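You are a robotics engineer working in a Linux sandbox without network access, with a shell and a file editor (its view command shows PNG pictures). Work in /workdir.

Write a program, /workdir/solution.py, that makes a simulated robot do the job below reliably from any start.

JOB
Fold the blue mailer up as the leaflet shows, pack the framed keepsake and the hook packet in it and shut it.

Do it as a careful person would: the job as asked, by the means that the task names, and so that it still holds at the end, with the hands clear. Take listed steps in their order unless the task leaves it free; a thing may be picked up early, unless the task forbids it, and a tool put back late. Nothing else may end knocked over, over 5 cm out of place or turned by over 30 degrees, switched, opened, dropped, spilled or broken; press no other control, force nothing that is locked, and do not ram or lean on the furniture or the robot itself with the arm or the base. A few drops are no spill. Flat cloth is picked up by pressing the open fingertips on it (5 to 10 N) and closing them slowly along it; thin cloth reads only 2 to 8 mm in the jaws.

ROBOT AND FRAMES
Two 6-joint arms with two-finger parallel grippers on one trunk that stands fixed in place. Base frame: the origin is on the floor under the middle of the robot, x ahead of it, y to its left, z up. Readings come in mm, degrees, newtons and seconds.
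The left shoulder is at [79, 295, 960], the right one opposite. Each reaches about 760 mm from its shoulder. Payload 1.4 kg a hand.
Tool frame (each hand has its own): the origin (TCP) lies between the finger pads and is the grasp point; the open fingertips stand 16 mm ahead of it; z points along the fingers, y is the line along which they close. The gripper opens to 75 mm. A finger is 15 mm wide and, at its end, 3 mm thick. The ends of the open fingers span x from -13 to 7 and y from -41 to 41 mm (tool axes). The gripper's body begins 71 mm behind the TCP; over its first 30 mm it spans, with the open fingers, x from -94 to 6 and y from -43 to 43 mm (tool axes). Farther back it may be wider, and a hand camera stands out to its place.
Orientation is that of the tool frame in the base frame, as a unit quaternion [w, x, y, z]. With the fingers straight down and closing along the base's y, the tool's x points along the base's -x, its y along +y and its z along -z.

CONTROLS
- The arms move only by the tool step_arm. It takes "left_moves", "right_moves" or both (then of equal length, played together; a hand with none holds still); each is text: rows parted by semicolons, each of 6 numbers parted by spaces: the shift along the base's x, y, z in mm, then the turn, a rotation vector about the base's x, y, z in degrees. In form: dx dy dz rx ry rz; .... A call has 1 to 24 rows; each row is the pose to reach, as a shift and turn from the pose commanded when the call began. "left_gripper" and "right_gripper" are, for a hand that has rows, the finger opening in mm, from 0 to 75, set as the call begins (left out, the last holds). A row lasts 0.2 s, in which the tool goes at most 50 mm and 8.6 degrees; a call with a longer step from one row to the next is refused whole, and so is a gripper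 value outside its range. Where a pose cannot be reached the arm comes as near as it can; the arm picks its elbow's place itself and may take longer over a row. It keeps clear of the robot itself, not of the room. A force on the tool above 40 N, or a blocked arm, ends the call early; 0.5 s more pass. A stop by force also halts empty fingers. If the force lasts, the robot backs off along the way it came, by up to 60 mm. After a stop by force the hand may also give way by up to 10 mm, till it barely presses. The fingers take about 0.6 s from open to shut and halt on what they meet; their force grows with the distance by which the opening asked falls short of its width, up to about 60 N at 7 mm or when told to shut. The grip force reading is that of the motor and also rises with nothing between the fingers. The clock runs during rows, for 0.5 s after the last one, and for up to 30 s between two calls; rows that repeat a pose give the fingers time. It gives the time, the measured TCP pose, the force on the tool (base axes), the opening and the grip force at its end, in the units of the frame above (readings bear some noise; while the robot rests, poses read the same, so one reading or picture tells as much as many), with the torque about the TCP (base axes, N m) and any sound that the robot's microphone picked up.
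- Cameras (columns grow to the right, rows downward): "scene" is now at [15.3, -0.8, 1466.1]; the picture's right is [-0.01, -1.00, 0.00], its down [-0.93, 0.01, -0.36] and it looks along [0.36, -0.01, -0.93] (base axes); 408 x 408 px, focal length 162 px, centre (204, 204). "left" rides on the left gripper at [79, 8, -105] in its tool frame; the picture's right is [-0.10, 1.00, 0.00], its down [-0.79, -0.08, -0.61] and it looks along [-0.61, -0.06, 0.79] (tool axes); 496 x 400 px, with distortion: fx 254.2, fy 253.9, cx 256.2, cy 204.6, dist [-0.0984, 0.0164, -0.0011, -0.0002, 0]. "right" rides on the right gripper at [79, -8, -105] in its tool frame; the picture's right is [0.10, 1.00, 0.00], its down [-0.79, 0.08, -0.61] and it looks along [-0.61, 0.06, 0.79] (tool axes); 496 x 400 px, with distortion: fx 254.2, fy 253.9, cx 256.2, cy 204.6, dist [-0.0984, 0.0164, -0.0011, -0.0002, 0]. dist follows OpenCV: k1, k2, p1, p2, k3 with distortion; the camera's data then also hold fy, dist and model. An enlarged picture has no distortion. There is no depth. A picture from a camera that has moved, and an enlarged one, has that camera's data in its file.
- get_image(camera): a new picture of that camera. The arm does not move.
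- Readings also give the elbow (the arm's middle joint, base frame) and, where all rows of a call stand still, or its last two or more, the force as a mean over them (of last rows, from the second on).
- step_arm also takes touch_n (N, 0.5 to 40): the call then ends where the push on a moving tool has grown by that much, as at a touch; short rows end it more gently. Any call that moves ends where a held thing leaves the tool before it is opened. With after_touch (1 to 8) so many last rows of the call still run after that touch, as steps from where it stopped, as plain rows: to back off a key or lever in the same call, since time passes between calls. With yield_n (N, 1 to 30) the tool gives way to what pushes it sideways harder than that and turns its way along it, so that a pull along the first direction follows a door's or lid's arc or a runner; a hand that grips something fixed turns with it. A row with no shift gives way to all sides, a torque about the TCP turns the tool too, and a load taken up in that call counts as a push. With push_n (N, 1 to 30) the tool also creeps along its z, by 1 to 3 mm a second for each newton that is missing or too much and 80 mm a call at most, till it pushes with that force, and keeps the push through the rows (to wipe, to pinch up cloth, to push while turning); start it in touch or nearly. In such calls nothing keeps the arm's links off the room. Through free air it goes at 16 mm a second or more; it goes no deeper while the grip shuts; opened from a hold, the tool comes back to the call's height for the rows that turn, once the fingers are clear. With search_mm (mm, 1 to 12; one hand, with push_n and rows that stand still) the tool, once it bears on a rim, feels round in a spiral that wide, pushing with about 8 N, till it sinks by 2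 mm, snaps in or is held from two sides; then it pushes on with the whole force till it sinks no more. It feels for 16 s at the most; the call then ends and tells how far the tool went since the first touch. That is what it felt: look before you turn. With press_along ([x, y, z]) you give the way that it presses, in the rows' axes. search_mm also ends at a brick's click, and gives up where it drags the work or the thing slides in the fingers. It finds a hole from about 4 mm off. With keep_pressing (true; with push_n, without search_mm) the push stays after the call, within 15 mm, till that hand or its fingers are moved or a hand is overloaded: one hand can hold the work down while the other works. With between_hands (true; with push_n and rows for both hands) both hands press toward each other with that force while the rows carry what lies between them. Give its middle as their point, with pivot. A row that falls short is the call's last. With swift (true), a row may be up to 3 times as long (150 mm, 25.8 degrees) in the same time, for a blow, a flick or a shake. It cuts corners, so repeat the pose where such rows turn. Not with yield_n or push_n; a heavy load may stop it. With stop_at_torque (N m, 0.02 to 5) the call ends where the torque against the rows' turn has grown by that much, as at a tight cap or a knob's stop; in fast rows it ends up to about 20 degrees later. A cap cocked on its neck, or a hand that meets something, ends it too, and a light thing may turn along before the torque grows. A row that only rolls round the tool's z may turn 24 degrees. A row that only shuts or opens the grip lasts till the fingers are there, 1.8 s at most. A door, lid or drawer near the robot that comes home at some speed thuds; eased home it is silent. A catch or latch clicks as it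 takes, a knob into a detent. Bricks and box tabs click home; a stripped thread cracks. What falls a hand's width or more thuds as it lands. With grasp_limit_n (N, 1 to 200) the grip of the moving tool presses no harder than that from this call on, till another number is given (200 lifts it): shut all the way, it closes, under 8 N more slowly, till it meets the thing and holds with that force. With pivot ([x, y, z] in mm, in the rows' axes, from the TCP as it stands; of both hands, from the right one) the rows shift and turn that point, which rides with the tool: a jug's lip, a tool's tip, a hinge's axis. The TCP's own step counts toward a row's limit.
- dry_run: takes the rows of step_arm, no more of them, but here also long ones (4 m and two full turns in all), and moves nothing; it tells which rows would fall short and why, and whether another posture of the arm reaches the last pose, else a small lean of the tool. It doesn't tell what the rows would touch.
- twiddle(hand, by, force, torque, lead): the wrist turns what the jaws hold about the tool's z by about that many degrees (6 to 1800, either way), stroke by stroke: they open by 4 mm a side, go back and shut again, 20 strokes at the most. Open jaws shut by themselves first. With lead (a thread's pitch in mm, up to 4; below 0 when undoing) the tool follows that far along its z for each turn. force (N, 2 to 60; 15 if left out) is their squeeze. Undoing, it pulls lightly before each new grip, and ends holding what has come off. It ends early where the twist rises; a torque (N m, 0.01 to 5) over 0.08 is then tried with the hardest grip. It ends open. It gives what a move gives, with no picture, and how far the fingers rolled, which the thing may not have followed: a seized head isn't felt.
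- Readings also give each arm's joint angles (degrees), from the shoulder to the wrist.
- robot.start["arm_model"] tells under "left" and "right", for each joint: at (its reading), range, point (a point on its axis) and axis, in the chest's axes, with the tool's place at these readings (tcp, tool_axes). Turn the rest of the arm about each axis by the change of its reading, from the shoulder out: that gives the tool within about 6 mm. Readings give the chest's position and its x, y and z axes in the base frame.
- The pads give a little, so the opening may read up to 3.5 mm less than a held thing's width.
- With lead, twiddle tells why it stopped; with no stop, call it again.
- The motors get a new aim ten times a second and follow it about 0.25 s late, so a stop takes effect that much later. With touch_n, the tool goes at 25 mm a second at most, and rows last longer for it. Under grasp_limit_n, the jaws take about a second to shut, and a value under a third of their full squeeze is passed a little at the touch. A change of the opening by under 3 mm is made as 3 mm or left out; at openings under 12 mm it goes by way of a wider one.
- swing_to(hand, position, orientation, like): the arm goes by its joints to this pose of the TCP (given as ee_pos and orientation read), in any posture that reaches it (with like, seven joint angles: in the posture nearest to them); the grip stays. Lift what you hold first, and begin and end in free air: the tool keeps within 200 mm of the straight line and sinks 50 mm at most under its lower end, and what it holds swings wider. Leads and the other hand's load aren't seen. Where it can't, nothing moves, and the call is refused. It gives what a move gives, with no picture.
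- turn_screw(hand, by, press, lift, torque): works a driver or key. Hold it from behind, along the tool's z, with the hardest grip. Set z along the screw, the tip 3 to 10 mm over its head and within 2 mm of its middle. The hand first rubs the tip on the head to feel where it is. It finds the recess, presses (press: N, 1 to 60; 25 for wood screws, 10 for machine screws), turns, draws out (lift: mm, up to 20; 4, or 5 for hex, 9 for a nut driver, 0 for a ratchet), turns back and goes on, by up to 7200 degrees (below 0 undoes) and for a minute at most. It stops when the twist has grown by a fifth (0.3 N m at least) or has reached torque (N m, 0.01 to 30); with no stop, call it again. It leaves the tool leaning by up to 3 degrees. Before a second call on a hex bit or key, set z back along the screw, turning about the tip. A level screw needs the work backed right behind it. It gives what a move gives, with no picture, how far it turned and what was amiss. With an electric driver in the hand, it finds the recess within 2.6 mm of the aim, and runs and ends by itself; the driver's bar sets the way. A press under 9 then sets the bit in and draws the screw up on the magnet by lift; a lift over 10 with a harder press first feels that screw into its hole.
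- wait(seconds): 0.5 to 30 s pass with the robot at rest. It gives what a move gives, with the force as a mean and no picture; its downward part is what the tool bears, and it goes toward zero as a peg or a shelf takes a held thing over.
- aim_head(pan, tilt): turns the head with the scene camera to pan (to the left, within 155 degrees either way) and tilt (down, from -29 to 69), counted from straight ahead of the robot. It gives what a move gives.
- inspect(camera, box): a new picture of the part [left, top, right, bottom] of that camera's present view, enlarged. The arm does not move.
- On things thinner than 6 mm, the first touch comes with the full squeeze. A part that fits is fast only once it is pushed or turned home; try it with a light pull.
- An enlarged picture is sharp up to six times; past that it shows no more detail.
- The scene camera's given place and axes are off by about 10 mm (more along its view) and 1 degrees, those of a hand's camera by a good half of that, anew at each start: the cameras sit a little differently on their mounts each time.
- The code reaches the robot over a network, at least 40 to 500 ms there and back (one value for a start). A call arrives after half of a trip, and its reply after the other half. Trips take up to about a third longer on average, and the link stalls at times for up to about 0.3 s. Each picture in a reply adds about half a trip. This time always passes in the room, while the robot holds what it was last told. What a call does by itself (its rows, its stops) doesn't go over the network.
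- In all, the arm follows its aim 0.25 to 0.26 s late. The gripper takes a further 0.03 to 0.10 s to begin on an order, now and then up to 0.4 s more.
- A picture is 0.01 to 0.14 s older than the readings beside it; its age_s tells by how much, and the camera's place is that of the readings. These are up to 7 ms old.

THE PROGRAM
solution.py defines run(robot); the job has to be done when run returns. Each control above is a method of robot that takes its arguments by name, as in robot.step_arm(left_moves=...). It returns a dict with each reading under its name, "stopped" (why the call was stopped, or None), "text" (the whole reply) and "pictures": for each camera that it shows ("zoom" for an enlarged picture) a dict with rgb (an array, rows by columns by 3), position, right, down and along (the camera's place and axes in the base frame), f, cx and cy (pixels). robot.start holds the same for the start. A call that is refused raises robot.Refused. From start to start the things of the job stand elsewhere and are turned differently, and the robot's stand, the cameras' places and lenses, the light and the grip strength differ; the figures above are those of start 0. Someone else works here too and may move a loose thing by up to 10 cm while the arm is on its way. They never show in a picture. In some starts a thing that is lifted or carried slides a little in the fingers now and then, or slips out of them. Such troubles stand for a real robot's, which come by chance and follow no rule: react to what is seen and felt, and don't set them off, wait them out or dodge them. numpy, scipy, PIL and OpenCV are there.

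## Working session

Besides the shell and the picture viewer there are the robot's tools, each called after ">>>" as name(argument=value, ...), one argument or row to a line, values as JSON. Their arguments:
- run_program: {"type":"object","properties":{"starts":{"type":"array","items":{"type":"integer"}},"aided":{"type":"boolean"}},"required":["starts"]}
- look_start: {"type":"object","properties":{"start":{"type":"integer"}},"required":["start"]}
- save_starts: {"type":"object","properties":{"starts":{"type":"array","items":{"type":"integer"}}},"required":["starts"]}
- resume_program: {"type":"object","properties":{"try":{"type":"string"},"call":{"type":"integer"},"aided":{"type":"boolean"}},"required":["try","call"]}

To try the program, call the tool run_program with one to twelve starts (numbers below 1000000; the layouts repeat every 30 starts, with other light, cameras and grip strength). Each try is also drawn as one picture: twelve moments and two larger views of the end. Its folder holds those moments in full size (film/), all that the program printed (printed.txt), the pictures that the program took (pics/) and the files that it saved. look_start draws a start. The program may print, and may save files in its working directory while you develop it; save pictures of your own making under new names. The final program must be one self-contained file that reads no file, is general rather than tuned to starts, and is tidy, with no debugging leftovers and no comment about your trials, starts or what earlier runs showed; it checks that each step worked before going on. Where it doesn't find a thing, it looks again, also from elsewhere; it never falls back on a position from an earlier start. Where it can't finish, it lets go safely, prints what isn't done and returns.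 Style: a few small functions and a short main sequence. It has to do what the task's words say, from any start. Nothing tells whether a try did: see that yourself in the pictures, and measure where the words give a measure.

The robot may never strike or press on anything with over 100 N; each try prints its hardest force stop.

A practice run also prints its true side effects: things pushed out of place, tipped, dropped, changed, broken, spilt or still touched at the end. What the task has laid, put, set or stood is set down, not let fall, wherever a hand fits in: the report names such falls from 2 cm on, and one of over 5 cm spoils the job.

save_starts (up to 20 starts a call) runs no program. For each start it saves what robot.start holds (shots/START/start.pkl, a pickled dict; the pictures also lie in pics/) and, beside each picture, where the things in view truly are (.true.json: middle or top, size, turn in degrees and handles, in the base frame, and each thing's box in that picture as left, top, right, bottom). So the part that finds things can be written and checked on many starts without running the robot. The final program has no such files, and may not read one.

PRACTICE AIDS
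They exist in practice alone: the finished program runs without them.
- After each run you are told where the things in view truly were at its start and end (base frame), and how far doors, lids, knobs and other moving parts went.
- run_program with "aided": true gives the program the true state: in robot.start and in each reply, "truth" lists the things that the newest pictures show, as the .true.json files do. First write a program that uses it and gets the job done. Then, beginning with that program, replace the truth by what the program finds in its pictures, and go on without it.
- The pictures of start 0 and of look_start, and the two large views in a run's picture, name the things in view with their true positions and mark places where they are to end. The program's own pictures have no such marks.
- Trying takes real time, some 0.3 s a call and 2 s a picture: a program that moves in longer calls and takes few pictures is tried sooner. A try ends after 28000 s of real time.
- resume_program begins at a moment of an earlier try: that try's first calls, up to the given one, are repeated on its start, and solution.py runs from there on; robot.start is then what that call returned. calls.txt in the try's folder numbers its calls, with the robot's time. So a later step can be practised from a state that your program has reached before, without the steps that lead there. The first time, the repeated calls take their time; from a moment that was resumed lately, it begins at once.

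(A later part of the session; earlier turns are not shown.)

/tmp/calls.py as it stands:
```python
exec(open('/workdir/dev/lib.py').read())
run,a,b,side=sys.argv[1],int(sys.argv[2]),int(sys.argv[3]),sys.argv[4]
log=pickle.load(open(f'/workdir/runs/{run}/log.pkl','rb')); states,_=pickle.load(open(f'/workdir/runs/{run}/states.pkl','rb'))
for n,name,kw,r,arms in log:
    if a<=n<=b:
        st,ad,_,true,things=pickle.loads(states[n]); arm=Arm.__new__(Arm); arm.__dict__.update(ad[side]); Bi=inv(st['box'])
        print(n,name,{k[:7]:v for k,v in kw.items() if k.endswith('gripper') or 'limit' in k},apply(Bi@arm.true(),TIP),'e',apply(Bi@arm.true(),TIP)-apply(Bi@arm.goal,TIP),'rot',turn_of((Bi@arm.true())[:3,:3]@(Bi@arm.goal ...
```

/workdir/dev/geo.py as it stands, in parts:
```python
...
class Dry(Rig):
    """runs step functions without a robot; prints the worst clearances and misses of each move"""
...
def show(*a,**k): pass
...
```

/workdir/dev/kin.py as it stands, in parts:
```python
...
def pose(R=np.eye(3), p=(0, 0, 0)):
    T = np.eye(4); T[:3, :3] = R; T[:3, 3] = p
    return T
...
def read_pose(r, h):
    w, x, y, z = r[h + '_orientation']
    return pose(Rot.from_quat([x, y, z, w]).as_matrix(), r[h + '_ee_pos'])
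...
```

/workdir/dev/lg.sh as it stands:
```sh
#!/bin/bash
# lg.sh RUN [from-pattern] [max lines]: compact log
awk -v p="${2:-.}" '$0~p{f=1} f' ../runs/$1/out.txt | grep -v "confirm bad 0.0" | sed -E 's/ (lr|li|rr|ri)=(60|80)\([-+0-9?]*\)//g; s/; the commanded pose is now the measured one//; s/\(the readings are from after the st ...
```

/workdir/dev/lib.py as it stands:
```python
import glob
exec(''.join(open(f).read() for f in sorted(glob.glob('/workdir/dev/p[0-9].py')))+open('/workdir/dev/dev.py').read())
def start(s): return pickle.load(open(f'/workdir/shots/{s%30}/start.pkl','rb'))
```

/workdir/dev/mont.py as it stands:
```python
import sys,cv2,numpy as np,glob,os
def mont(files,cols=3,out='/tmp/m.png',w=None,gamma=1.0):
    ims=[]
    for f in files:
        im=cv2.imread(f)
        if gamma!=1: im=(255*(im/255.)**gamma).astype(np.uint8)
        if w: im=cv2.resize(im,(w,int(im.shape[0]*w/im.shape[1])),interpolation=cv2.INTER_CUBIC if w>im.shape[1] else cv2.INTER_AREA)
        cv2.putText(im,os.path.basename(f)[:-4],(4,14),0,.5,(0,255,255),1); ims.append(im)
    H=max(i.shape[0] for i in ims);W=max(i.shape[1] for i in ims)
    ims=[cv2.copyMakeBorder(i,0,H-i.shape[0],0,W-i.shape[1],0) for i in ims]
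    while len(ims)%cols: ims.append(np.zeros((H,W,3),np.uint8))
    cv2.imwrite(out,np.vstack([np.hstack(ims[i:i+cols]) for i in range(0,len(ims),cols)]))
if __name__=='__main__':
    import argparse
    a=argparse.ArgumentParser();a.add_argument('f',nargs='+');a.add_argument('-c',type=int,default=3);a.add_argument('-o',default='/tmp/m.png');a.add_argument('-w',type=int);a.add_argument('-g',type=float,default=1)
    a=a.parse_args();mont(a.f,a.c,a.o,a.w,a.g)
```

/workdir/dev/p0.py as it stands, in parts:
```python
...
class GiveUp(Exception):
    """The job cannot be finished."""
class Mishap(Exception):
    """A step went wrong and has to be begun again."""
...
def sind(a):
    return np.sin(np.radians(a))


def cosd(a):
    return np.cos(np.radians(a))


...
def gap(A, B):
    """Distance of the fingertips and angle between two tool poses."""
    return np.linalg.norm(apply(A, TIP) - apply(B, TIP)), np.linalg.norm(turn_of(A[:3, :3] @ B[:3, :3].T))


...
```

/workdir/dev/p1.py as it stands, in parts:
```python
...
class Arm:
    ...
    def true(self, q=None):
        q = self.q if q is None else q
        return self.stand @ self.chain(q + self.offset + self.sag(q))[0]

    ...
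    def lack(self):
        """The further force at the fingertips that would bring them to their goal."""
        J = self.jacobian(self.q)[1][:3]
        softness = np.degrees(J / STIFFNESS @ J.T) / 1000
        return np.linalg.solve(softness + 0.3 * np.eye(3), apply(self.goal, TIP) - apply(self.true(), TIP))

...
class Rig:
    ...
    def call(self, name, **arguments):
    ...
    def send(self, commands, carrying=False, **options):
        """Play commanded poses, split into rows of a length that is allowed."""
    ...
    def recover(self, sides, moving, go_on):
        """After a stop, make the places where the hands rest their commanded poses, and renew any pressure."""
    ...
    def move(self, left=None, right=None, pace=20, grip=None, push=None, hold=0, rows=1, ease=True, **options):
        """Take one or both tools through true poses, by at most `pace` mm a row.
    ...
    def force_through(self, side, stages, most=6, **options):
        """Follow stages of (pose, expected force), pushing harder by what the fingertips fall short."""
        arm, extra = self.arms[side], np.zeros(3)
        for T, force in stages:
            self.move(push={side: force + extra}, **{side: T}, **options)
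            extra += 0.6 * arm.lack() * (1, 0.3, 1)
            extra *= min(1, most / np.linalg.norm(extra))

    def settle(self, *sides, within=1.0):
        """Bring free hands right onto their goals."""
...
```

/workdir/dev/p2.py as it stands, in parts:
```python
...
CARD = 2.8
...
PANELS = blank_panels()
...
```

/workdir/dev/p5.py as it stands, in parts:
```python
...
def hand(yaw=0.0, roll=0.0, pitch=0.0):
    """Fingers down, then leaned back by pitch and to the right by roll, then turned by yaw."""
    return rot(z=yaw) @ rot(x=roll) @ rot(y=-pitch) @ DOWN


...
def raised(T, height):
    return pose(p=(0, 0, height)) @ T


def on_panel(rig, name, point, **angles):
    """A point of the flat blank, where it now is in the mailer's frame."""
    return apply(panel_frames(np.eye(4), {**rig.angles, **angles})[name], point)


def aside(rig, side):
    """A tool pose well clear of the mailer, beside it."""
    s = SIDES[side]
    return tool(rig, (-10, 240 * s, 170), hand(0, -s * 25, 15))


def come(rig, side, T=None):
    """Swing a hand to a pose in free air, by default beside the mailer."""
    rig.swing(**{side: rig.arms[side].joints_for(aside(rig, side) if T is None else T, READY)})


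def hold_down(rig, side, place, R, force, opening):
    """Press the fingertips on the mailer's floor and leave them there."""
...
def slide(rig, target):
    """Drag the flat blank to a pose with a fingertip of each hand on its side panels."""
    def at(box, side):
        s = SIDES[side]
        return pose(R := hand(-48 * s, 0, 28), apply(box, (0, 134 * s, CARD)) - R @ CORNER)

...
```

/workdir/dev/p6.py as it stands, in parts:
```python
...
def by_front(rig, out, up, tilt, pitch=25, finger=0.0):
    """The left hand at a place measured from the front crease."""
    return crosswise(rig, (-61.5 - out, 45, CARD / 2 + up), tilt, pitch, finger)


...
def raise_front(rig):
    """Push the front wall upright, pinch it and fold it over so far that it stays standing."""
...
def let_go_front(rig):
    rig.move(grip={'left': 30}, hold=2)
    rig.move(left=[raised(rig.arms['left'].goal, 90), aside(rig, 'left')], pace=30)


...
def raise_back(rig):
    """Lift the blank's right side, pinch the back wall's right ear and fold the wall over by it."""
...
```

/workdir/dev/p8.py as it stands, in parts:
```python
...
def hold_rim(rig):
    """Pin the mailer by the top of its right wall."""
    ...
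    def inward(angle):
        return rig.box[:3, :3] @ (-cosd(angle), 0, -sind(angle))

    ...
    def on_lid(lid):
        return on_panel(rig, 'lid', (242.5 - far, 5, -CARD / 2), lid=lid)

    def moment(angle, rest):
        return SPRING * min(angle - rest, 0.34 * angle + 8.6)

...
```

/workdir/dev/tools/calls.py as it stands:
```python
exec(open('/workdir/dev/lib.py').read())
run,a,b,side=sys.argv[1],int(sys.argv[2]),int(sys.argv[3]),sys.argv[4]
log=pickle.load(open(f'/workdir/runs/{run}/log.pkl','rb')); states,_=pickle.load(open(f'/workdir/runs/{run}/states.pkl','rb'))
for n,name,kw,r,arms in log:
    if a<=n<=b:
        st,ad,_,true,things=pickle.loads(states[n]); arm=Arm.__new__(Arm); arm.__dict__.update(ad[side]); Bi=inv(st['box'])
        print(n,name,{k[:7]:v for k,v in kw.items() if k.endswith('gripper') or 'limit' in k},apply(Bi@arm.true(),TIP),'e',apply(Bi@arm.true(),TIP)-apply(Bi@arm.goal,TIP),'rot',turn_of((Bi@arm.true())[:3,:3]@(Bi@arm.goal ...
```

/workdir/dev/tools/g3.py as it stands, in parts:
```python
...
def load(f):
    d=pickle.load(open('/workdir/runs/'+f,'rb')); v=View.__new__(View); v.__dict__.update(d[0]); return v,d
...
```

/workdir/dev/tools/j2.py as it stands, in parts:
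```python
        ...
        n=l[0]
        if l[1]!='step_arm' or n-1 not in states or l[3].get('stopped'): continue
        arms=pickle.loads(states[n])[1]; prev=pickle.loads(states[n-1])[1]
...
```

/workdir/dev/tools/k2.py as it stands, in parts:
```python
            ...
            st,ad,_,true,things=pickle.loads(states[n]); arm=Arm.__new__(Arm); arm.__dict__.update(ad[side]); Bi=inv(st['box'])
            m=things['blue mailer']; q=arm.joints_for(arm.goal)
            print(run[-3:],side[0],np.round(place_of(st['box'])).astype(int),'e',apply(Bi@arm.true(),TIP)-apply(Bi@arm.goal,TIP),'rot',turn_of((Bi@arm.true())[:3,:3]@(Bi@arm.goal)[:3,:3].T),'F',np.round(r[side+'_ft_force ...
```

```bash
cd /workdir/dev; cat > tools/k3.py <<'EOF'
exec(open('/workdir/dev/lib.py').read())
run,a,b=sys.argv[1],int(sys.argv[2]),int(sys.argv[3])
log=pickle.load(open(f'/workdir/runs/{run}/log.pkl','rb'))
for n,name,kw,r,arms in log:
    if a<=n<=b:
        print(n,' '.join('%s%s%s'%(''.join(w[0] for w in t['name'].replace('blue mailer ','').split()),np.array(t.get('centre',t.get('top'))).astype(int),round(t['now']) if 'now' in t else '/%d'%t['yaw']) for t in r.get('truth',[]) if any(t['name'].endswith(k) for k in sys.argv[4:])))
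EOF
python3 tools/k3.py 047_start113 522 531 "wall top" wing lid mailer;  python3 /tmp/calls.py 047_start113 522 529 right | sed -E "s/ +/ /g" | cut -c1-120; grep -E "wing|held.*[lr]w=" ../runs/047_start113/out.txt | cut -c1-100; for s in 116 105 95 108; do grep -E "pinch.*\| l \[[56].*20|held.* T=1|pressed" ../runs/047_start$s/out.txt | cut -c1-70 | head -3; done;  python3 /tmp/calls.py 047_start116 595 607 left L T | sed -E "s/ +/ /g; s/step_arm //; s/\{[^}]*\} //; s/\[ /[/g; s/\.\]/]/g; s/\. / /g; s/rot \[[^]]*\]//"; sed -n 595,607p ../runs/047_start116/calls.txt | tr '\n' ' '
```

```text
522 bm[436  60 741]/-90 rwt[437 -39 803]80 rlw[477 -31 864]92 l[499  61 862]-2 llw[476 152 864]92 lwt[436 161 803]81
523 bm[436  60 741]/-90 rwt[437 -39 803]80 rlw[470 -31 862]92 l[492  61 862]4 llw[469 152 861]92 lwt[436 161 803]81
524 bm[436  60 741]/-90 rwt[437 -39 803]80 rlw[458 -31 855]92 l[480  61 860]15 llw[457 152 855]92 lwt[436 161 803]81
525 bm[436  60 741]/-90 rwt[437 -39 803]80 rlw[445 -31 842]92 l[464  61 853]31 llw[444 152 842]92 lwt[436 161 803]81
526 bm[436  61 741]/-90 rwt[437 -39 803]80 rlw[443 -31 839]92 l[462  61 852]34 llw[442 152 839]92 lwt[436 161 803]81
527 bm[436  61 741]/-89 rwt[437 -39 803]80 rlw[442 -31 838]92 l[460  61 850]36 llw[441 152 838]92 lwt[435 161 803]81
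528 bm[436  61 741]/-89 rwt[437 -39 803]80 rlw[443 -31 838]92 l[460  61 851]35 llw[441 152 838]92 lwt[435 161 803]81
529 bm[436  61 741]/-89 rwt[437 -38 803]80 l[462  61 852]33 rlw[444 -30 840]92 llw[442 152 840]92 lwt[434 161 803]81
530 bm[436  61 741]/-89 rwt[437 -38 803]81 l[465  61 854]29 rlw[447 -30 844]92 llw[444 152 844]92 lwt[434 161 803]81
531 bm[436  61 741]/-89 rwt[437 -38 803]81 l[463  61 853]31 rlw[445 -30 842]92 llw[442 152 842]92 lwt[434 161 803]81
522 wait {} [ -14.4 -101.2 65.7] e [-2.4 -1.2 1.7] rot [ 0.3 1.3 -0.3] F [-5. -3. 15.] p [ 0. 0. -9.] o0 
523 step_arm {} [ -14.4 -101.1 65.7] e [-2.4 -1.1 1.7] rot [ 0.3 1.3 -0.3] F [-6. -3. 15.] p [ 0. 0. -9.] o0 
524 step_arm {} [ -14.4 -101.1 65.7] e [-2.4 -1.1 1.7] rot [ 0.4 1.3 -0.4] F [-5. -3. 15.] p [ 0. 0. -9.] o0 
525 step_arm {} [ -14.4 -101.1 65.6] e [-2.4 -1.1 1.6] rot [ 0.4 1.3 -0.4] F [-5. -3. 14.] p [ 0. 0. -9.] o0 
526 step_arm {} [ -14.4 -101. 65.6] e [-2.4 -1. 1.6] rot [ 0.4 1.3 -0.4] F [-5. -4. 14.] p [ 0. 0. -9.] o0 
527 step_arm {'left_gr': np.float64(50.4041218570221)} [ -14.4 -100.9 65.6] e [-2.4 -0.9 1.6] rot [ 0.5 1.3 -0.4] F [-5.
528 step_arm {'left_gr': np.float64(46.463003685760995)} [ -14.3 -100.9 65.6] e [-2.3 -0.9 1.6] rot [ 0.5 1.3 -0.4] F [-
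529 step_arm {'left_gr': np.float64(42.2463692246032)} [ -14.3 -100.8 65.6] e [-2.3 -0.8 1.6] rot [ 0.5 1.3 -0.4] F [-5.
== folding the right wing in 419
#440 held | rw=154 | r [ 55.6 -67.1 123.1] e[-0.8 -1.9 -2.5] F[-9 -1 -1] o16 | l [ 62.4  26.8 168. ]
== folding the left wing in 446
#471 held | B=91 lw=155 | l [ 52.3  68.9 121.8] e[-2.9  3.6 -3.6] F[-8 -1  1] o16 | r [ 58.4 -28.4 1
#573 held | d(0 1 -2) tilt 1 z 1 B=84 L=-14 T=106 | l [ 92.3   2.5 176
#612 pressed | B=91? L=92 T=88 | l [-49.8   2.   59.5] e[ 6.1  2.8 -3.
#643 pressed |  | l [-56.5   5.   60.1] e[-0.6  5.8 -2.3] F[-1 -2 18] 
#551 held | d(4 1 0) B=85 L=-18 T=109 | l [ 94.3   3.6 171.8] e[ 3.7  
#590 pressed | d(4 1 0) B=91? L=92 T=88 | l [-48.5   1.4  60.5] e[ 7.4
#567 held | tilt 1 z 2 B=85 L=-14 T=106 | l [ 91.3   2.7 176.1] e[0.7 
#609 pressed | d(0 2 -1) B=91? L=92 T=88 | l [-54.5   3.8  58.9] e[ 1.
#553 held | d(1 2 -1) B=84 L=-15 T=106 | l [ 91.6   3.1 176.4] e[1.1 1
#590 pressed | d(-1 1 2) B=91? L=92 T=88 | l [-59.4   5.1  60.1] e[-3.
595 [55.3 -1.5 204.1] e [-0.7 -0.7 -1.5]  F [11 -5 3] p [0 0 0] o60 L=1 T=62
596 [44.2 -0.9 188.2] e [2.6 -0.1 0.8]  F [8 -4 4] p [0 -0 -1] o60 L=4 T=78
597 [22.6 -0.9 170.9] e [7.6 -0.1 2.3]  F [8 -2 5] p [1 -0 -2] o60 L=14 T=90
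598 [-3.4 -0.7 144 ] e [1.9 0.1 -0.6]  F [6 -4 4] p [1 -0 -3] o60 L=31 T=95
599 [-17.8 -0.6 121.9] e [0.2 0.2 1.5]  F [4 -3 3] p [2 -0 -2] o60 L=44 T=96
600 [-19.3 0.2 120.3] e [3.3 1 1.8]  F [4 -3 4] p [3 -0 -2] o50 L=45 T=102
601 [-18.3 0.3 115.6] e [4.2 1.1 1.5]  F [4 -2 3] p [4 -0 -3] o46 L=47 T=111
602 [-11.5 0.4 112.7] e [10.5 1.1 2.7]  F [3 -3 2] p [4 -0 -3] o42 L=45 T=125
603 [-9.7 -0.9 111.4] e [12.5 -0.1 6.4]  F [2 -3 3] p [4 -0 -3] o37 L=44 T=134
604 [-9.5 -1.5 104.5] e [17.9 -0.7 11.9]  F [3 -3 2] p [5 -0 -3] o37 L=46 T=138
605 [-10.1 -2.1 96.6] e [21.2 -1.3 17 ]  F [0 1 5] p [5 -0 -2] o37 L=50 T=140
606 [-28.5 -1.5 79.7] e [8.2 -0.7 3.3]  F [0 2 3] p [-1 0 -4] o48 L=65 T=120
607 [-42.1 1.2 73.1] e [2.2 2 -2.6]  F [-2 3 2] p [-1 0 -4] o59 L=75 T=100
595 1350.8 s step_arm 596 1352.7 s step_arm 597 1355.0 s step_arm 598 1357.0 s step_arm 599 1359.2 s step_arm 600 1360.8 s step_arm 601 1362.9 s step_arm 602 1365.5 s step_arm 603 1367.6 s step_arm 604 1370.1 s step_arm 605 1372.4 s step_arm 606 1374.6 s step_arm 607 1377.5 s step_arm 
```

```bash
cd /workdir/dev; python3 tools/k3.py 047_start113 532 541 "wall top" lid flap; c() { python3 /tmp/calls.py "$@" | sed -E "s/ +/ /g; s/step_arm //; s/\{[^}]*\} //; s/\[ /[/g; s/\.\]/]/g; s/\. / /g; s/rot \[[^]]*\] //; s/F \[[^]]*\] //; s/\.[0-9]//g" | tr '\n' ';'; echo; }; c 047_start105 573 585 left L T;  c 047_start95 592 604 left L T; c 047_start108 573 585 left L T; python3 mont.py ../runs/047_start113/v509.png ../runs/047_start113/v548.png ../runs/047_start113/v51[0-9].png -c 3 -w 450
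```

```text
532 tf[421  61 869]141 rwt[437 -38 803]81 l[459  61 850]37 lwt[434 161 803]81
533 rwt[437 -38 803]81 tf[413  61 873]120 l[460  61 850]36 lwt[434 161 803]81
534 rwt[437 -38 803]81 tf[412  61 882]106 l[463  61 853]32 lwt[434 161 803]81
535 rwt[437 -38 803]81 tf[401  60 878]93 l[459  61 850]37 lwt[434 161 803]81
536 rwt[437 -38 803]81 l[460  61 850]36 tf[406  61 877]103 lwt[434 161 803]81
537 rwt[437 -38 803]81 l[459  61 850]36 tf[409  61 874]112 lwt[434 161 803]81
538 l[457  61 848]39 rwt[437 -38 803]81 tf[408  61 868]118 lwt[434 161 803]81
539 l[457  61 848]39 rwt[437 -38 803]81 tf[408  61 868]118 lwt[434 161 803]81
540 rwt[437 -38 803]81 l[456  62 849]39 tf[408  61 869]118 lwt[432 161 803]81
541 rwt[429 -27 803]82 tf[388  64 910]84 l[430  81 859]17 lwt[354 159 803]81
573 wait [64 0 207] e [0 1 -0] p [0 0 0] o60 L=-3 T=64;574 [44 -0 188] e [2 0 1] p [0 0 -1] o60 L=4 T=76;575 [22 0 171] e [7 1 3] p [0 -0 -2] o60 L=14 T=88;576 [-3 0 144] e [1 1 -0] p [1 -0 -3] o60 L=31 T=95;577 [-19 0 120] e [-1 1 -0] p [2 -0 -3] o60 L=44 T=96;578 [-19 0 120] e [2 1 1] p [3 0 -2] o51 L=44 T=102;579 [-18 0 117] e [3 1 3] p [4 0 -3] o47 L=46 T=111;580 [-16 0 112] e [5 0 2] p [4 0 -3] o42 L=47 T=121;581 [-12 -1 110] e [9 -0 5] p [4 0 -3] o39 L=46 T=130;582 [-10 -2 105] e [16 -1 12] p [5 0 -3] o39 L=46 T=135;583 [-12 -3 96] e [18 -2 16] p [5 0 -2] o39 L=52 T=137;584 [-25 -0 83] e [11 -0 6] p [-1 -0 -4] o48 L=62 T=121;585 [-40 0 74] e [4 1 -1] p [-1 -0 -4] o56 L=74 T=101;
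592 [54 -0 205] e [-2 0 -0] p [0 0 0] o60 L=1 T=62;593 [42 -1 188] e [0 -0 1] p [0 0 -1] o60 L=5 T=75;594 [23 -0 172] e [8 -0 3] p [1 0 -2] o60 L=13 T=88;595 [-1 -0 145] e [3 0 0] p [1 0 -3] o60 L=30 T=95;596 [-18 -0 119] e [-0 0 -1 ] p [2 0 -3] o60 L=44 T=95;597 [-17 1 119] e [5 1 1] p [3 0 -2] o52 L=44 T=102;598 [-17 1 115] e [4 2 1] p [4 0 -3] o47 L=46 T=109;599 [-17 1 110] e [4 2 0] p [4 0 -3] o42 L=49 T=115;600 [-16 1 106] e [5 2 1] p [4 0 -3] o37 L=51 T=124;601 [-20 1 97] e [7 2 4] p [5 0 -3] o37 L=57 T=126;602 [-19 -0 88] e [11 0 9 ] p [5 0 -2] o39 L=60 T=129;603 [-36 0 74] e [0 1 -1] p [-1 -0 -4] o48 L=72 T=102;604 [-44 2 72] e [0 3 -2] p [-1 -0 -4] o58 L=76 T=100;
573 [62 -1 205] e [0 -0 -1] p [0 0 0] o60 L=-1 T=63;574 [44 0 188] e [3 0 1 ] p [0 0 -1] o60 L=3 T=79;575 [21 0 170] e [6 1 1] p [1 -0 -2] o60 L=14 T=91;576 [-1 0 145] e [3 1 0] p [1 -0 -3] o60 L=29 T=95;577 [-18 0 120] e [-0 1 -0] p [2 -0 -3] o60 L=43 T=97;578 [-12 -0 120] e [10 0 1] p [3 0 -2] o50 L=41 T=109;579 [-7 -0 118] e [15 -0 4] p [4 0 -3] o47 L=43 T=112;580 [-4 -2 115] e [17 -1 5] p [4 0 -3] o41 L=44 T=120;581 [-5 -2 111] e [16 -1 6] p [4 0 -3] o37 L=48 T=125;582 [-9 -3 102] e [17 -2 10] p [5 0 -3] o37 L=54 T=124;583 [-11 -3 94] e [19 -2 15] p [5 0 -2] o38 L=59 T=122;584 [-36 -0 74] e [0 -0 -2 ] p [-1 -0 -4] o49 L=73 T=101;585 [-51 2 68] e [-7 3 -7] p [-1 -0 -4] o58 L=81 T=97;
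```

View /tmp/m.png

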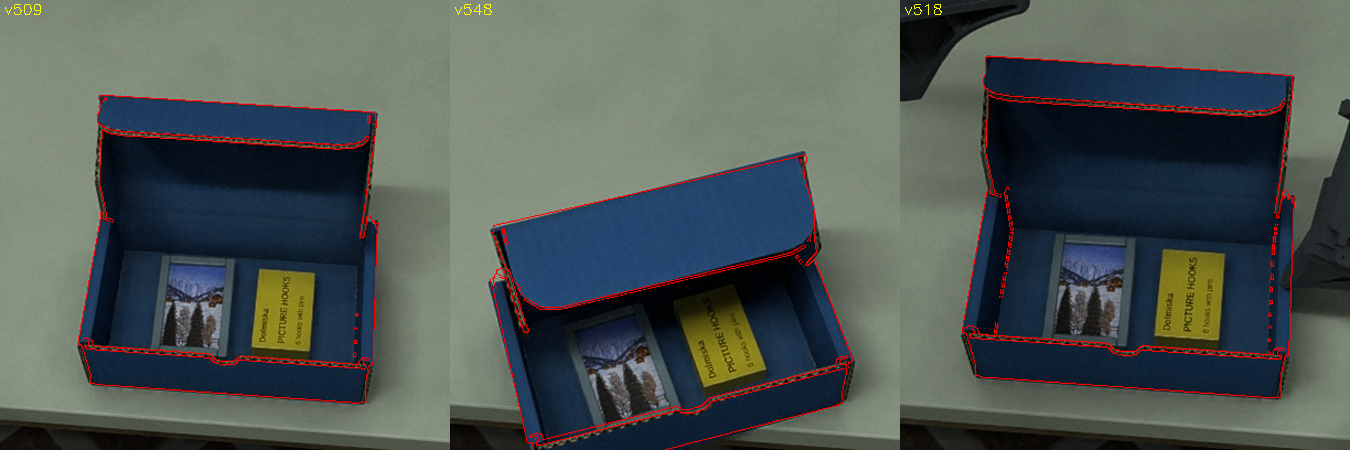

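```bash
cd /workdir/dev; ./lg.sh 047_start107 . 40 150 | grep -v "squeezed\|prised\|pinch 2"; for s in 113 116; do grep -B3 -A1 Trying ../runs/047_start$s/out.txt | cut -c1-150; done; grep -h STOP ../runs/047_start*/out.txt | grep -v "left the tool" | cut -c1-140; grep -h "calibration share" ../runs/047_start*/out.txt | cut -c18-24 | tr '\n' ' '; sed -n 1,200p geo.py | head -40 | cut -c1-200
```

```text
 NOTE 29 left hand out of reach, approached as far as the arm can: row 7 (row 7: the arm would meet the robot's body; short by 4.0 mm and 1.0 degrees)
calibration share 0.90 [0.2 -0.4 0.6 0.7 -0.1 -3.2] [-0.4 -0.8 -0.2 3.8 0.2 -1.9]
calibrated 65 [418.5 71.4 -30.3]
position [418.5 71.4 -30.3] -> [386. 92. 0.] edge 286
#77 look bad 0.000 at [405 96 -10] moved [18.8 4.4 -9.8] err [-2.8 2.8 -0.5] | 
position [404.8 96.4 -9.8] -> [386. 92. 0.] edge 286
#88 look bad 0.000 at [398 95 -5] moved [12. 2.6 -5.5] err [-2.9 3.7 -0.1] | 
== raising the front wall 88
#106 look bad 0.000 at [403 94 -6] moved [5.2 -0.5 -0.3] err [-2.6 2.7 -0.4] | F=23(-1)
position [403.1 93.6 -5.8] -> [386. 92. 0.] edge 286
#117 look bad 0.000 at [397 93 -4] moved [11.4 1.3 -3.9] err [-2.5 3.6 0.4] | 
== raising the front wall 117
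#136 pinch 0.0 | d(3 -4 0) F=18 | l [-33.8 36.5 57.5] e[27.7 -4. 14.1] F[1 -1 1] o0 p[2 0 1]
Trying again: the left hand did not get hold of the card
#145 look bad 0.000 at [397 93 -4] moved [-0.1 -0.1 -0.] err [-2.6 3.5 0.4] | F=16(-2)
== raising the front wall 145
#161 pinch 0.0 | d(3 -4 0) | l [-33.7 35.6 56.9] e[27.8 -4.9 13.5] F[1 0 1] o0 p[2 0 1]
Trying again: the left hand did not get hold of the card
#170 look bad 0.000 at [397 93 -4] moved [-0.1 -0. 0.] err [-2.7 3.5 0.4] | F=16(-2)
== raising the front wall 170
#198 held | d(14 -5 10) tilt 3 z 6 F=140 lfe=-7 rfe=-7 rbe=3 ro=3 | l [-17.8 31.2 39.5] e[1.3 -9.4 11.6] F[-8 -1 5] o2 p[0 0 -4]
#203 look bad 0.000 at [408 101 0] moved [10.4 8.9 3.5] err [-1.9 4.3 -0.] | F=82(-1)
position [408.2 101.3 -0.4] -> [386. 92. 0.] edge 286
#217 look bad 0.001 at [405 98 3] moved [19.1 5.9 3.2] err [-2.2 4.5 -0.5] | 
position [405.1 97.9 3.2] -> [386. 92. 0.] edge 286
#231 look bad 0.000 at [396 93 2] moved [9.7 0.8 2.1] err [-2.5 5.1 0.4] | 
== raising the back wall 231
#248 pinch 5.2 | d(15 7 -5) tilt 13 z 36 B=-2 lo=2 lr=6 li=4 ro=2 | r [77. -117.9 68.4] e[-0.9 3.3 -1.1] F[-2 -3 0] o5
Trying again: the right hand did not get hold of the card
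#257 look bad 0.000 at [411 98 5] moved [15.2 4.8 2.6] err [-1.6 5.9 0.] | F=78(-1) B=1(+1?) L=-2(-2?) lfe=-1(+0) lbe=-2(-3) rfe=-1(+1?) rbe=-2(-3?)
position [410.7 98.2 4.7] -> [386. 92. 0.] edge 286
#271 look bad 0.001 at [398 99 2] moved [11.8 6.6 2.] err [-2.5 5.1 -0.7] | 
== raising the back wall 271
#340 hand keepsake [ 570.6 -290.6   55.2] z746 score 1.00 0.71 true [574.0, -291.0, 754.0] 55 tilt 0
#342 gripped | B=89? | r [ 131.4 -388.5   13.3] e[ 0.2 -0.6  1.3] F[-9  2  2] o58
   STOP 344 stopped in row 5 (right hand): the held thing left the tool; the commanded pose is now the measured one
Trying again: the framed keepsake slipped out of the fingers
#350 look bad 0.000 at [433  91   0] moved [ 0.1 -0.   0.1] err [ 1.2 -0.4 -0.1] | L=2(+2?)
#429 head keepsake [404.5 119.6  -1.1] z740 score 0.99 0.91 true [408.0, 124.0, 751.0] 0 tilt 0
#431 head packet [ 472.5 -260.6   68. ] z746 score 1.00 0.98 true [486.0, -254.0, 754.0] 68 tilt 0
#436 hand packet NOT FOUND true [570.0, -269.0, 754.0] 63 tilt 0
Trying again: the hook packet is no longer where it was
#440 look bad 0.000 at [398  87   0] moved [ 0.  0. -0.] err [ 2.3 -0.5  0.2] | L=2(+2?)
   STOP 153 stopped in row 6 (left hand): the force on the tool passed its limit at 55 N (the readings are from after the stop); the command
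   STOP 194 stopped in row 11 (right hand): the arm was blocked; the commanded pose is now the measured one
   STOP 285 stopped in row 8 (left hand): the force on the tool passed its limit at 40 N (the readings are from after the stop); the command
   STOP 208 stopped in row 7 (left hand): the force on the tool passed its limit at 40 N (the readings are from after the stop); the command
 0.84 [  0.82 [  0.88 [  0.88 [  0.90 [  0.90 [  0.89 [  0.94 [  0.93 [  0.86 [  0.94 [  0.93 [  0.92 [  0.90 [  0.88 [  0.92 [ exec(open('/workdir/dev/lib.py').read())
def _hull_pts(tip, base, z0, z1, step=4):
    out=[]
    for t in np.linspace(0,1,int(abs(z1-z0)/step)+2):
        x0,x1,y0,y1=(1-t)*np.array(tip)+t*np.array(base); z=z0+t*(z1-z0)
        xs=np.linspace(x0,x1,int((x1-x0)/step)+2); ys=np.linspace(y0,y1,int(abs(y1-y0)/step)+2)
        out+= [(x,y,z) for x in xs for y in (y0,y1)]+[(x,y,z) for x in (x0,x1) for y in ys]
    return np.array(out)
_F=_hull_pts((-8,7,0,3),(-85,6,0,28),16,-66)
_BODY=_hull_pts((-94,6,-43,43),(-94,6,-43,43),-71,-101,6)
_MOT=np.array([(-44+30*cosd(a),30*sind(a),z) for a in range(0,360,15) for z in range(-105,-195,-8)])
def hand_parts(o,side):
    s=SIDES[side]; cam=np.array((87,8*s,-115.))
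    sph=np.array([(cosd(a)*cosd(b),sind(a)*cosd(b),sind(b)) for a in range(0,360,30) for b in range(-75,90,30)])
    f=np.vstack([_F+(0,o/2,0),(_F+(0,o/2,0))*(1,-1,1)])
    return {'tip':f[f[:,2]>-14],'finger':f[f[:,2]<=-14],'body':_BODY,'motor':_MOT,'cam':np.vstack([cam+18*sph,np.linspace((-20,0,-150),cam,25)])}
def arm_parts(arm,q):
    T,p,ax=arm.chain(q); sph=np.array([(cosd(a)*cosd(b),sind(a)*cosd(b),sind(b)) for a in range(0,360,30) for b in range(-75,90,30)])
    return {'wrist':np.vstack([p[3]+42*sph,p[4]+42*sph]),'fore':np.vstack([c+32*sph for c in np.linspace(p[2],p[3],12)])}
def poly_dist(P,outline):
    A=np.array(outline,float); B=np.roll(A,-1,0); d=B-A
    t=np.clip(((P[:,None,:2]-A)*d).sum(2)/(d*d).sum(1),0,1)
    e=np.linalg.norm(P[:,None,:2]-A-t[...,None]*d,axis=2).min(1)
    x,y=P[:,0,None],P[:,1,None]
    ins=(((A[:,1]>y)!=(B[:,1]>y))&(x<A[:,0]+(y-A[:,1])*d[:,0]/np.where(d[:,1]==0,1e-9,d[:,1]))).sum(1)%2==1
    thru=ins&(np.abs(P[:,2])<3.5)
    return np.where(thru,-e,np.hypot(np.where(ins,0,e),P[:,2])-1.4)
def clearance(arm,T,q,o,box,angles,ignore=(),others=None):
    parts={k:apply(T,v) for k,v in hand_parts(o,arm.side).items()}; parts.update(arm_parts(arm,q))
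    out=[]; fr=panel_frames(box,angles)
    for k,P in parts.items():
        out.append((P[:,2].min()-TABLE,k,'table'))
        for n,F in fr.items():
            if (k,n) in ignore or (k in('tip','finger') and n in ignore): continue
            L=apply(inv(F),P)
            if np.abs(L[:,2]).min()>30: continue
            out.append((poly_dist(L,PANELS[n][3]).min(),k,SHORT.get(n,n)))
        for n,Q in (others or {}).items():
            from scipy.spatial import cKDTree
            out.append((cKDTree(Q).query(P)[0].min(),k,n))
```

```bash
cd /workdir/dev; cat > tools/k4.py <<'EOF'
exec(open('/workdir/dev/lib.py').read())
import glob
for run in sorted(glob.glob('/workdir/runs/'+sys.argv[1])):
    log=pickle.load(open(run+'/log.pkl','rb')); o={'left':[],'right':[]}; last={}
    for i,(n,name,kw,r,arms) in enumerate(log):
        if r.get('stopped') or 'out of reach' in r['text']:
            for s in o: o[s].append('%s%d(%s)'%('S' if r.get('stopped') else 'R',n,''.join(m[2]['hand'][0] for m in log[i+1:i+3] if m[1]=='swing_to')))
        if name=='inspect':
            for s,(q,c,g) in arms.items():
                if abs(q[0]+40)<3:
                    e=np.round(read_pose(log[i-1][3],s)[:3,3]-c[:3,3]).astype(int) if 'left_ee_pos' in log[i-1][3] else None
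                    if e is not None and (s not in last or np.abs(e-last[s]).max()>3): o[s].append('%d%s'%(n,e)); last[s]=e
    for s in o: print(run[-3:],s[0],' '.join(o[s]))
EOF
python3 tools/k4.py '047_start10[27]' | sed -E 's/ +/ /g; s/\[ /[/g'; grep -n "STOP" ../runs/047_start107/out.txt | cut -c1-300; sed -n 206,212p ../runs/047_start107/calls.txt | cut -c1-200;  python3 /tmp/calls.py 047_start107 204 213 left F | sed -E "s/ +/ /g" | cut -c1-150; python3 /tmp/calls.py 047_start107 127 131 left F | sed -E "s/ +/ /g" | cut -c1-150
```

```text
102 l 62[4 -1 -2] 76[2 -3 -11] 138[-3 -2 -8] S153(lr) 160[3 -1 0] 171[1 -2 -9] S194(lr) 207[3 -4 -3] 236[-3 1 0] 247[1 -6 0] 280[2 -2 -3] S285(lr) 304[1 -5 -10] 320[2 -4 -1] 393[5 0 -4]
102 r 62[0 -2 -4] 76[4 -2 -2] 138[0 0 -2] S153(lr) 171[5 -1 -3] S194(lr) 207[-1 -4 -2] 236[8 1 -4] 247[1 0 -3] 273[1 3 -8] S285(lr) 304[6 0 -4] 320[-7 1 1] 331[4 0 -4] 405[-2 -3 -4] 467[6 -1 -4]
107 l R29() 64[7 -5 -2] 77[12 -4 9] 203[14 -1 5] 217[18 -1 4] 231[17 -5 3] 257[10 -5 7] 271[17 -5 4] 302[9 -4 5] 315[15 -5 5] 329[14 -5 1] 342[16 -5 5] 354[9 -6 10] 382[16 -3 3] 409[12 -6 9] 427[14 -5 5] S471(lr) 508[6 -1 -3]
107 r R29() 64[0 0 -9] 77[7 -2 -1] 88[4 0 -7] 106[-1 -3 -3] 117[3 0 -5] 145[5 -4 -1] 170[6 -2 -5] 203[0 -2 6] 217[6 -2 -3] 231[2 0 -4] 257[3 5 -1] 271[0 -2 6] 302[4 5 -8] 315[2 0 -2] 329[7 0 -4] 342[1 2 -4] 382[2 4 -9] 409[6 0 -3] 427[1 -2 6] 440[2 -5 -4] S471(lr) 508[4 2 -5] 519[0 -3 6] 583[3 5 -1]
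87:   STOP 471 stopped in row 4 (right hand): the held thing left the tool; the commanded pose is now the measured one
206 418.9 s wait
207 420.7 s step_arm
208 422.5 s step_arm
209 424.2 s step_arm
210 424.3 s inspect
211 426.3 s step_arm
212 428.4 s step_arm
204 step_arm {} [ -2.6 240. 176.1] e [ 7.5 -0. 6.1] rot [3.3 1.7 2.5] F [-7. -3. -1.] p [0. 0. 0.] o30 F=82
205 step_arm {'grasp_l': 200, 'left_gr': 36} [-60.5 36.4 79.1] e [ 6.6 -2.8 6.5] rot [ 0.2 -1.9 2.5] F [-0. 2. 2.] p [0. 0. 0.] o36 F=82
206 wait {} [-60.2 36.3 79.2] e [ 6.9 -2.9 6.6] rot [ 0.1 -2. 2.5] F [-0. 1. 4.] p [0. 0. 0.] o36 F=82
207 step_arm {} [-62.5 39.8 75.6] e [4.6 0.6 3. ] rot [-0. -1.1 2.7] F [-0. -1. 3.] p [0. 0. 0.] o36 F=82
208 step_arm {} [-65.1 39.6 72.9] e [2. 0.4 0.3] rot [ 0.1 -0.3 1.8] F [ 0. -0. 2.] p [0. 0. 0.] o36 F=82
209 step_arm {} [-66.4 38.8 76.1] e [ 0.7 -0.4 3.5] rot [-0.4 -0.3 1.7] F [ 4. -2. -2.] p [0. 0. 0.] o36 F=82
210 inspect {} [-66.4 38.8 76.1] e [ 0.7 -0.4 3.5] rot [-0.4 -0.3 1.7] F [0] p [0. 0. 0.] o36 F=82
211 step_arm {} [-60.6 35.7 48.2] e [ 6.5 -3.5 7.7] rot [-1.2 -1.6 1.6] F [-1. -0. 4.] p [0. 0. 0.] o36 F=82
212 step_arm {'grasp_l': 200, 'left_gr': 0} [-61.5 35.8 47.5] e [ 5.7 -3.5 7. ] rot [-1. -1.5 1.6] F [ 1. -1. 1.] p [0. 0. 0.] o2 F=80
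213 step_arm {} [-76. 25.7 48.4] e [13.5 -3.5 7.9] rot [-0.7 -3. 3.2] F [ 5. -2. -1.] p [0. 0. 0.] o2 F=78
127 step_arm {} [-81.6 36.6 60.8] e [ 8.2 -3.9 7.1] rot [-0. -0.4 3.4] F [-0. -0. 2.] p [0. 0. 0.] o70 F=24
128 step_arm {} [-81.6 36.6 60.8] e [ 8.2 -3.9 7.1] rot [-0. -0.4 3.4] F [1. 0. 3.] p [0. 0. 0.] o70 F=24
129 step_arm {} [-71.1 35. 17.3] e [ 8.6 -5.5 8.9] rot [-0.5 -0. 3.4] F [-4. -1. 4.] p [0. 0. 0.] o70 F=9
130 step_arm {} [-43.8 35.1 38.6] e [22.2 -5.5 12.7] rot [-1.1 -3.3 3.1] F [-0. -0. -4.] p [ 1. -0. 1.] o70 F=17
131 step_arm {} [-19.2 34.2 54.8] e [29.6 -6.3 17. ] rot [-1.2 -5. 3.3] F [-6. -0. 1.] p [ 2. -0. 1.] o70 F=17
```

```bash
cd /workdir/dev; ./sub.py <<'EOF'
@@ p1.py
<<<<
        self.opening = start[side + '_opening']

    def chain
====
        self.opening, self.command_known = start[side + '_opening'], True

    def chain
>>>>
<<<<
            except self.robot.Refused:
                pass
====
                arm.command_known = True
            except self.robot.Refused:
                arm.command_known = False
>>>>
<<<<
            arm.goal = arm.true(q)
        return self.send(commands)
====
            arm.goal = arm.true(q)
        self.send(commands)
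        self.recover([side for side in targets if not self.arms[side].command_known], targets, False)
>>>>
<<<<
        """Follow stages of (pose, expected force), pushing harder by what the fingertips fall short."""
....
            extra *= min(1, most / np.linalg.norm(extra))
====
        """Follow stages of (pose, opening, expected force), correcting the force by what the fingertips are off."""
        arm, extra = self.arms[side], np.zeros(3)
        for T, opening, force in stages:
            self.move(grip={side: opening}, push={side: force + extra}, **{side: T}, **options)
            if gap(arm.true(), T)[0] > 24:
                raise Mishap(f'the {side} hand was held up')
            extra += 0.7 * arm.lack() * (1, 0.3, 1)
            extra *= min(1, most / np.linalg.norm(extra))
>>>>
@@ p5.py
<<<<
def let_up(rig, side, height=120):
....
    rig.move(pace=30, **{side: [raised(goal, 10), raised(goal, height)]})


def stand_back(rig, side):
    let_up(rig, side)
    rig.move(pace=40, **{side: aside(rig, side)})
====
def relax(rig, side):
    """Take the pressure off a hand, where it is."""
    arm = rig.arms[side]
    rig.move(rows=4, **{side: arm.goal if gap(arm.true(), arm.goal)[0] < 10 else arm.true()})


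def stand_back(rig, side):
    relax(rig, side)
    rig.move(pace=30, **{side: [raised(rig.arms[side].goal, height) for height in (10, 120)]})
    rig.move(pace=40, **{side: aside(rig, side)})
>>>>
<<<<
            rig.move(rows=4, **{side: arm.goal})
====
            relax(rig, side)
>>>>
<<<<
            rig.move(grip={side: max(arm.opening, 20)}, grasp_limit_n=200, hold=2)
====
            rig.move(grip={side: min(arm.opening + 20, 75)}, grasp_limit_n=200, hold=2)
>>>>
@@ p6.py
<<<<
    """Push the front wall upright, pinch it and fold it over so far that it stays standing."""
....
    let_go_front(rig)


def grab_front
====
    """Push the front wall up by its edge with one finger, and on over so far that it stays standing."""
    def behind(angle, out, up=-22.0):
        return by_front(rig, 60 * cosd(angle) + out, max(60 * sind(angle) + up, 3), 0, 42, -35)

    def resisting(angle, reach):
        return rig.box[:3, :3] @ (sind(angle), 0, cosd(angle)) * (1.4 * angle + 36) / reach

    def on_face(angle, opening=40):
        T = by_front(rig, 44 * cosd(angle) + 2 * sind(angle), 44 * sind(angle) - 2 * cosd(angle), 0, 42, -opening / 2)
        return T, opening, resisting(angle, 44)

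    rest = rig.angles['front']
    come(rig, 'left')
    rig.move(left=[behind(rest, 8, 90), behind(rest, 8, 25)], grip={'left': 70}, pace=40, grasp_limit_n=200)
    hold_down(rig, 'right', (30, -62), hand(35, 0, 20), 25, 30)
    rig.move(left=[behind(rest, 8), behind(rest, -2)], pace=10)
    for angle in (45, 65):
        if angle > rest:
            rig.move(left=behind(angle, -3), push={'left': resisting(angle, 60)}, pace=6)
    stages = [on_face(88, 70), on_face(100, 55)] + [on_face(angle) for angle in (115, 130, 142, 150, 151, 152)]
    rig.force_through('left', stages, most=4, pace=6)
    rig.call('wait', seconds=7); show(rig, 'held', 'left')
    rig.move(left=[on_face(angle)[0] for angle in (130, 105, 78)] + [raised(on_face(78)[0], 70)])
    stand_back(rig, 'right')
    rig.move(left=aside(rig, 'left'), pace=40)


def grab_front
>>>>
<<<<
def on_front(rig, angle, depth=14, pitch=42):
....
angle - 90, pitch)


====
>>>>
<<<<
    grasp = on_front(rig, rig.angles['front'], 22, pitch)
====
    angle = rig.angles['front']
    grasp = by_front(rig, 38 * cosd(angle), 38 * sind(angle), angle - 90, pitch)
>>>>
<<<<
(11, 0, 125, -15), (8, 0, 146, -18))
====
(12, 0, 127, -15), (10, 0, 153, -18))
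>>>>
@@ p7.py
<<<<
        if rig.angles[wall] < 84 and side == 'right':
====
        if rig.angles[wall] < 88 and side == 'right':
>>>>
<<<<
front=88, back=88)
====
front=89, back=90)
>>>>
@@ p8.py
<<<<
    rig.move(**{side: at(-28, 41)})
    rig.settle(side, within=2)
    for before, beyond in ((8, 41), (27, 36), (39, 24), (45, 6), (46, -12), (44, -28)):
        angle = np.degrees(np.arctan2(before, beyond))
        force = rig.box[:3, :3] @ (-cosd(angle), -s * sind(angle), 0) * min(1 + angle / 45, 3)
====
    rig.move(**{side: at(-28, 34)})
    rig.settle(side, within=2)
    for before, beyond in ((7, 34), (21, 28), (31, 17), (35, 2), (36, -14), (40, -29)):
        angle = np.degrees(np.arctan2(before, beyond))
        force = rig.box[:3, :3] @ (-cosd(angle), -s * sind(angle), 0) * np.clip((angle - rig.angles[f'{side} wing']) / 20, 0, 1 + angle / 50)
>>>>
<<<<
    def astride(lid, tuck, opening=None):
....
    rig.call('wait', seconds=15); show(rig, 'pressed', 'left')
====
    def astride(lid, tuck, opening=None):
        """One fingertip on the flap and, unless an opening is given, the other on the lid; neither has to slide."""
        lid, tuck = max(lid, first), max(tuck, rest)
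        tip = on_panel(rig, 'tuck', (242.5 + near, 5, -CARD / 2), lid=lid, tuck=tuck)
        across, on_tuck = on_lid(lid) - tip, moment(tuck, rest) / near
        lower = inward(lid + tuck - 90) / (120 * sind(tuck)) if opening else inward(lid) / (120 - far)
        force = on_tuck * inward(lid + tuck) + (moment(lid, first) - on_tuck * (near + 120 * cosd(tuck))) * lower
        opening = opening or np.linalg.norm(across)
        return at(tip, max(np.degrees(np.arctan2(across[2], across[0])), -3), -opening / 2), opening, force

    def press(lid, opening, lean, force):
        return at(on_lid(lid), lean, opening / 2), opening, force * inward(lid)

    if rig.box[0, 3] < rig.edge + 55:
        raise GiveUp('shutting the lid, with the mailer too near the edge of the table')
    rest, first, near, far = rig.angles['tuck'], rig.angles['lid'], 32, 36
    tucked = first > 70
    start, opening, _ = press(first, 75, 0, 0) if tucked else astride(first, rest, 56)
    rig.move(grip={'left': opening}, grasp_limit_n=200)
    come(rig, 'left', pose(p=rig.box[:3, :3] @ (-60, 110, 55)) @ start)
    hold_rim(rig)
    rig.move(left=[pose(p=rig.box[:3, :3] @ (-40, 40, 50)) @ start, raised(start, 30), raised(start, 9)])
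    rig.settle('left', within=2)
    if not tucked:
        lowering = [astride(*stage, 56) for stage in ((0, 82), (11, 85), (22, 88), (32, 90), (42, 92), (50, 94))]
        squeezing = [astride(*stage) for stage in ((52, 98), (54, 107), (56, 115), (61, 116), (67, 116), (73, 114))]
        rig.force_through('left', lowering + squeezing, most=4, pace=8)
        rig.force_through('left', [press(76, 48, 28, 4), press(79, 58, 16, 4), press(83, 75, 6, 4)], most=0, pace=8)
    rig.force_through('left', [press(88, 75, 2, 6), press(92, 75, 0, 9), press(94, 75, 0, 13)], most=0, pace=8)
    rig.call('wait', seconds=15); show(rig, 'pressed', 'left')
>>>>
<<<<
SPRING = 4.0 
====
SPRING = 3.2 
>>>>
EOF
grep -n "let_up\|on_front\|force_through" p?.py; sed -n 40,80p geo.py | cut -c1-220
```

```text
p1.py:227:    def force_through(self, side, stages, most=6, **options):
p6.py:58:    rig.force_through('left', stages, most=4, pace=6)
p8.py:275:        rig.force_through('left', lowering + squeezing, most=4, pace=8)
p8.py:276:        rig.force_through('left', [press(76, 48, 28, 4), press(79, 58, 16, 4), press(83, 75, 6, 4)], most=0, pace=8)
p8.py:277:    rig.force_through('left', [press(88, 75, 2, 6), press(92, 75, 0, 9), press(94, 75, 0, 13)], most=0, pace=8)
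            out.append((cKDTree(Q).query(P)[0].min(),k,n))
    return sorted(out),parts
def check(arm,T,o,box,angles,ignore=(),tag='',q0=None,n=3,others=None,quiet=False):
    q=arm.joints_for(T,arm.q if q0 is None else q0); arm.q=q; A=arm.true(q); d,a=gap(A,T)
    c,parts=clearance(arm,A,q,o,box,angles,ignore,others)
    if not quiet: print('%-14s q%s miss %.0fmm %.0fdeg |'%(tag,np.round(q).astype(int),d,a),', '.join('%s-%s %.0f'%(k,m,x) for x,k,m in c[:n] if x<25))
    return np.vstack(list(parts.values()))
S6=start(6)
def arms(): 
    A={s:Arm(S6,s) for s in SIDES}
    for a in A.values(): a.q=np.array([0,60,90,50,90,0.])
    return A
from scipy.spatial import cKDTree
class Dry(Rig):
    """runs step functions without a robot; prints the worst clearances and misses of each move"""
    def __init__(s, box, angles, ignore=(), limit=12):
        s.arms=arms(); s.box=flat_pose(*box); s.angles=dict(angles); s.ignore=ignore; s.limit=limit; s.tag=''; s.n=0; s.cloud={}
        for side,a in s.arms.items(): a.q=np.array([-40.0,10,105,60,90,-20]); a.goal=a.command=a.true(); a.opening=75
        s.reading={'t':0}; s.clicks=0
    def call(s,name,**kw): return {}
    def settle(s,*a,**k): pass
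    def send(s,commands,**o):
        s.n+=1
        for side in commands:
            if side+'_gripper' in o: s.arms[side].opening=o[side+'_gripper']
        worst={}; miss=(0,0)
        for i in range(len(next(iter(commands.values())))):
            for side in commands:
                a=s.arms[side]; path=a.dry_path
                if i>=len(path): continue
                T=path[i]; a.q=a.joints_for(T); A=a.true(); miss=np.maximum(miss,gap(A,T))
                c,parts=clearance(a,A,a.q,a.opening,s.box,s.angles,s.ignore,{'other':v for k,v in s.cloud.items() if k!=side})
                P=s.cloud[side]=np.vstack(list(parts.values()))
                for k,Q in parts.items():
                    if k!='fore': c.append((np.hypot(np.maximum(Q[:,0]-152,0),np.maximum(np.abs(Q[:,2]-885)-15,0)).min()-15,k,'plate'))
                    low=Q[apply(inv(s.box),Q)[:,1]<-290]
                    if len(low): c.append((low[:,2].min()-TABLE-23,k,'goods'))
                for x,k,m in c:
                    if m=='other': x-=25
                    key=side[0]+'.'+k+'-'+m; worst[key]=min(worst.get(key,99),x)
        bad=sorted((x,k) for k,x in worst.items() if x<s.limit and not k.endswith('tip-table'))
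```

```bash
cd /workdir/dev; sed -n 80,100p geo.py | cut -c1-200; cat > tools/t10.py <<'EOF'
exec(open('/workdir/dev/geo.py').read())
def confirm(rig): pass
def pinch(rig,side): rig.arms[side].opening=2
def show(*a): pass
Z={n:0 for n in PANELS}
for b in eval(sys.argv[1]):
    print(b,'front'); r=Dry(b,{**Z,'front':24},ignore=tuple(PANELS),limit=8); raise_front(r)
    print(b,'back'); r=Dry(b,{**Z,'front':90},ignore=tuple(PANELS),limit=8); raise_back(r)
EOF
python3 tools/t10.py "[(385,90,0),(440,110,0)]" | cut -c1-150
```

```text
        bad=sorted((x,k) for k,x in worst.items() if x<s.limit and not k.endswith('tip-table'))
        if bad or miss[0]>2 or miss[1]>4:
            fr=sys._getframe()
            while fr.f_code.co_name in ('send','move','dmove','swing'): fr=fr.f_back
            print('  %s:%d'%(fr.f_code.co_name,s.n),'miss %.0fmm %.0fdeg'%tuple(miss) if miss[0]>2 or miss[1]>4 else '',', '.join('%s %.0f'%(k,x) for x,k in bad[:5]),' '.join(str(np.round(s.arms[h].q)
        return True
    def swing(s,pace=7,**targets):
        for side,q in targets.items():
            a=s.arms[side]; a.dry_path=[a.true(a.q+(q-a.q)*t) for t in np.linspace(0,1,12)]; a.goal=a.true(q)
        s.send({side:s.arms[side].dry_path for side in targets})
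        for side,q in targets.items(): s.arms[side].q=q
def _cmds(self,path,push): self.dry_path=list(path); return list(path)
Arm.commands=_cmds
def show(*a,**k): pass
def snap(*a,**k): pass
CORNERS=((395,40,0),(435,180,0),(395,180,0),(435,40,0))
(385, 90, 0) front
  force_through:14  l.finger-other 6, l.body-other 8 
  force_through:15  l.finger-other 4, l.body-other 4 
  force_through:16  l.finger-other 4, l.body-other 4 
  force_through:17  l.body-other 4, l.finger-other 4 
(385, 90, 0) back
  raise_back:5 miss 0mm 7deg  [ 14  16 127  33  52 -84] [ 5 67 38 85 30 -2]
  raise_back:6 miss 0mm 5deg  [ 8 77 31 85 29 -4]
(440, 110, 0) front
  force_through:14  l.finger-other 6, l.body-other 8 
  force_through:15  l.finger-other 4, l.body-other 4 
  force_through:16  l.finger-other 4, l.body-other 4 
  force_through:17  l.body-other 4, l.finger-other 4 
(440, 110, 0) back
  raise_back:5 miss 0mm 14deg  [  9  26 112  42  52 -91] [ 6 79 14 80 28 13]
  raise_back:6 miss 0mm 13deg  [ 9 85 14 75 28 13]
  raise_back:7 miss 0mm 10deg  [14 88 14 69 28 19]
  raise_back:11 miss 0mm 6deg  [16 58 68 31 36  2]
```

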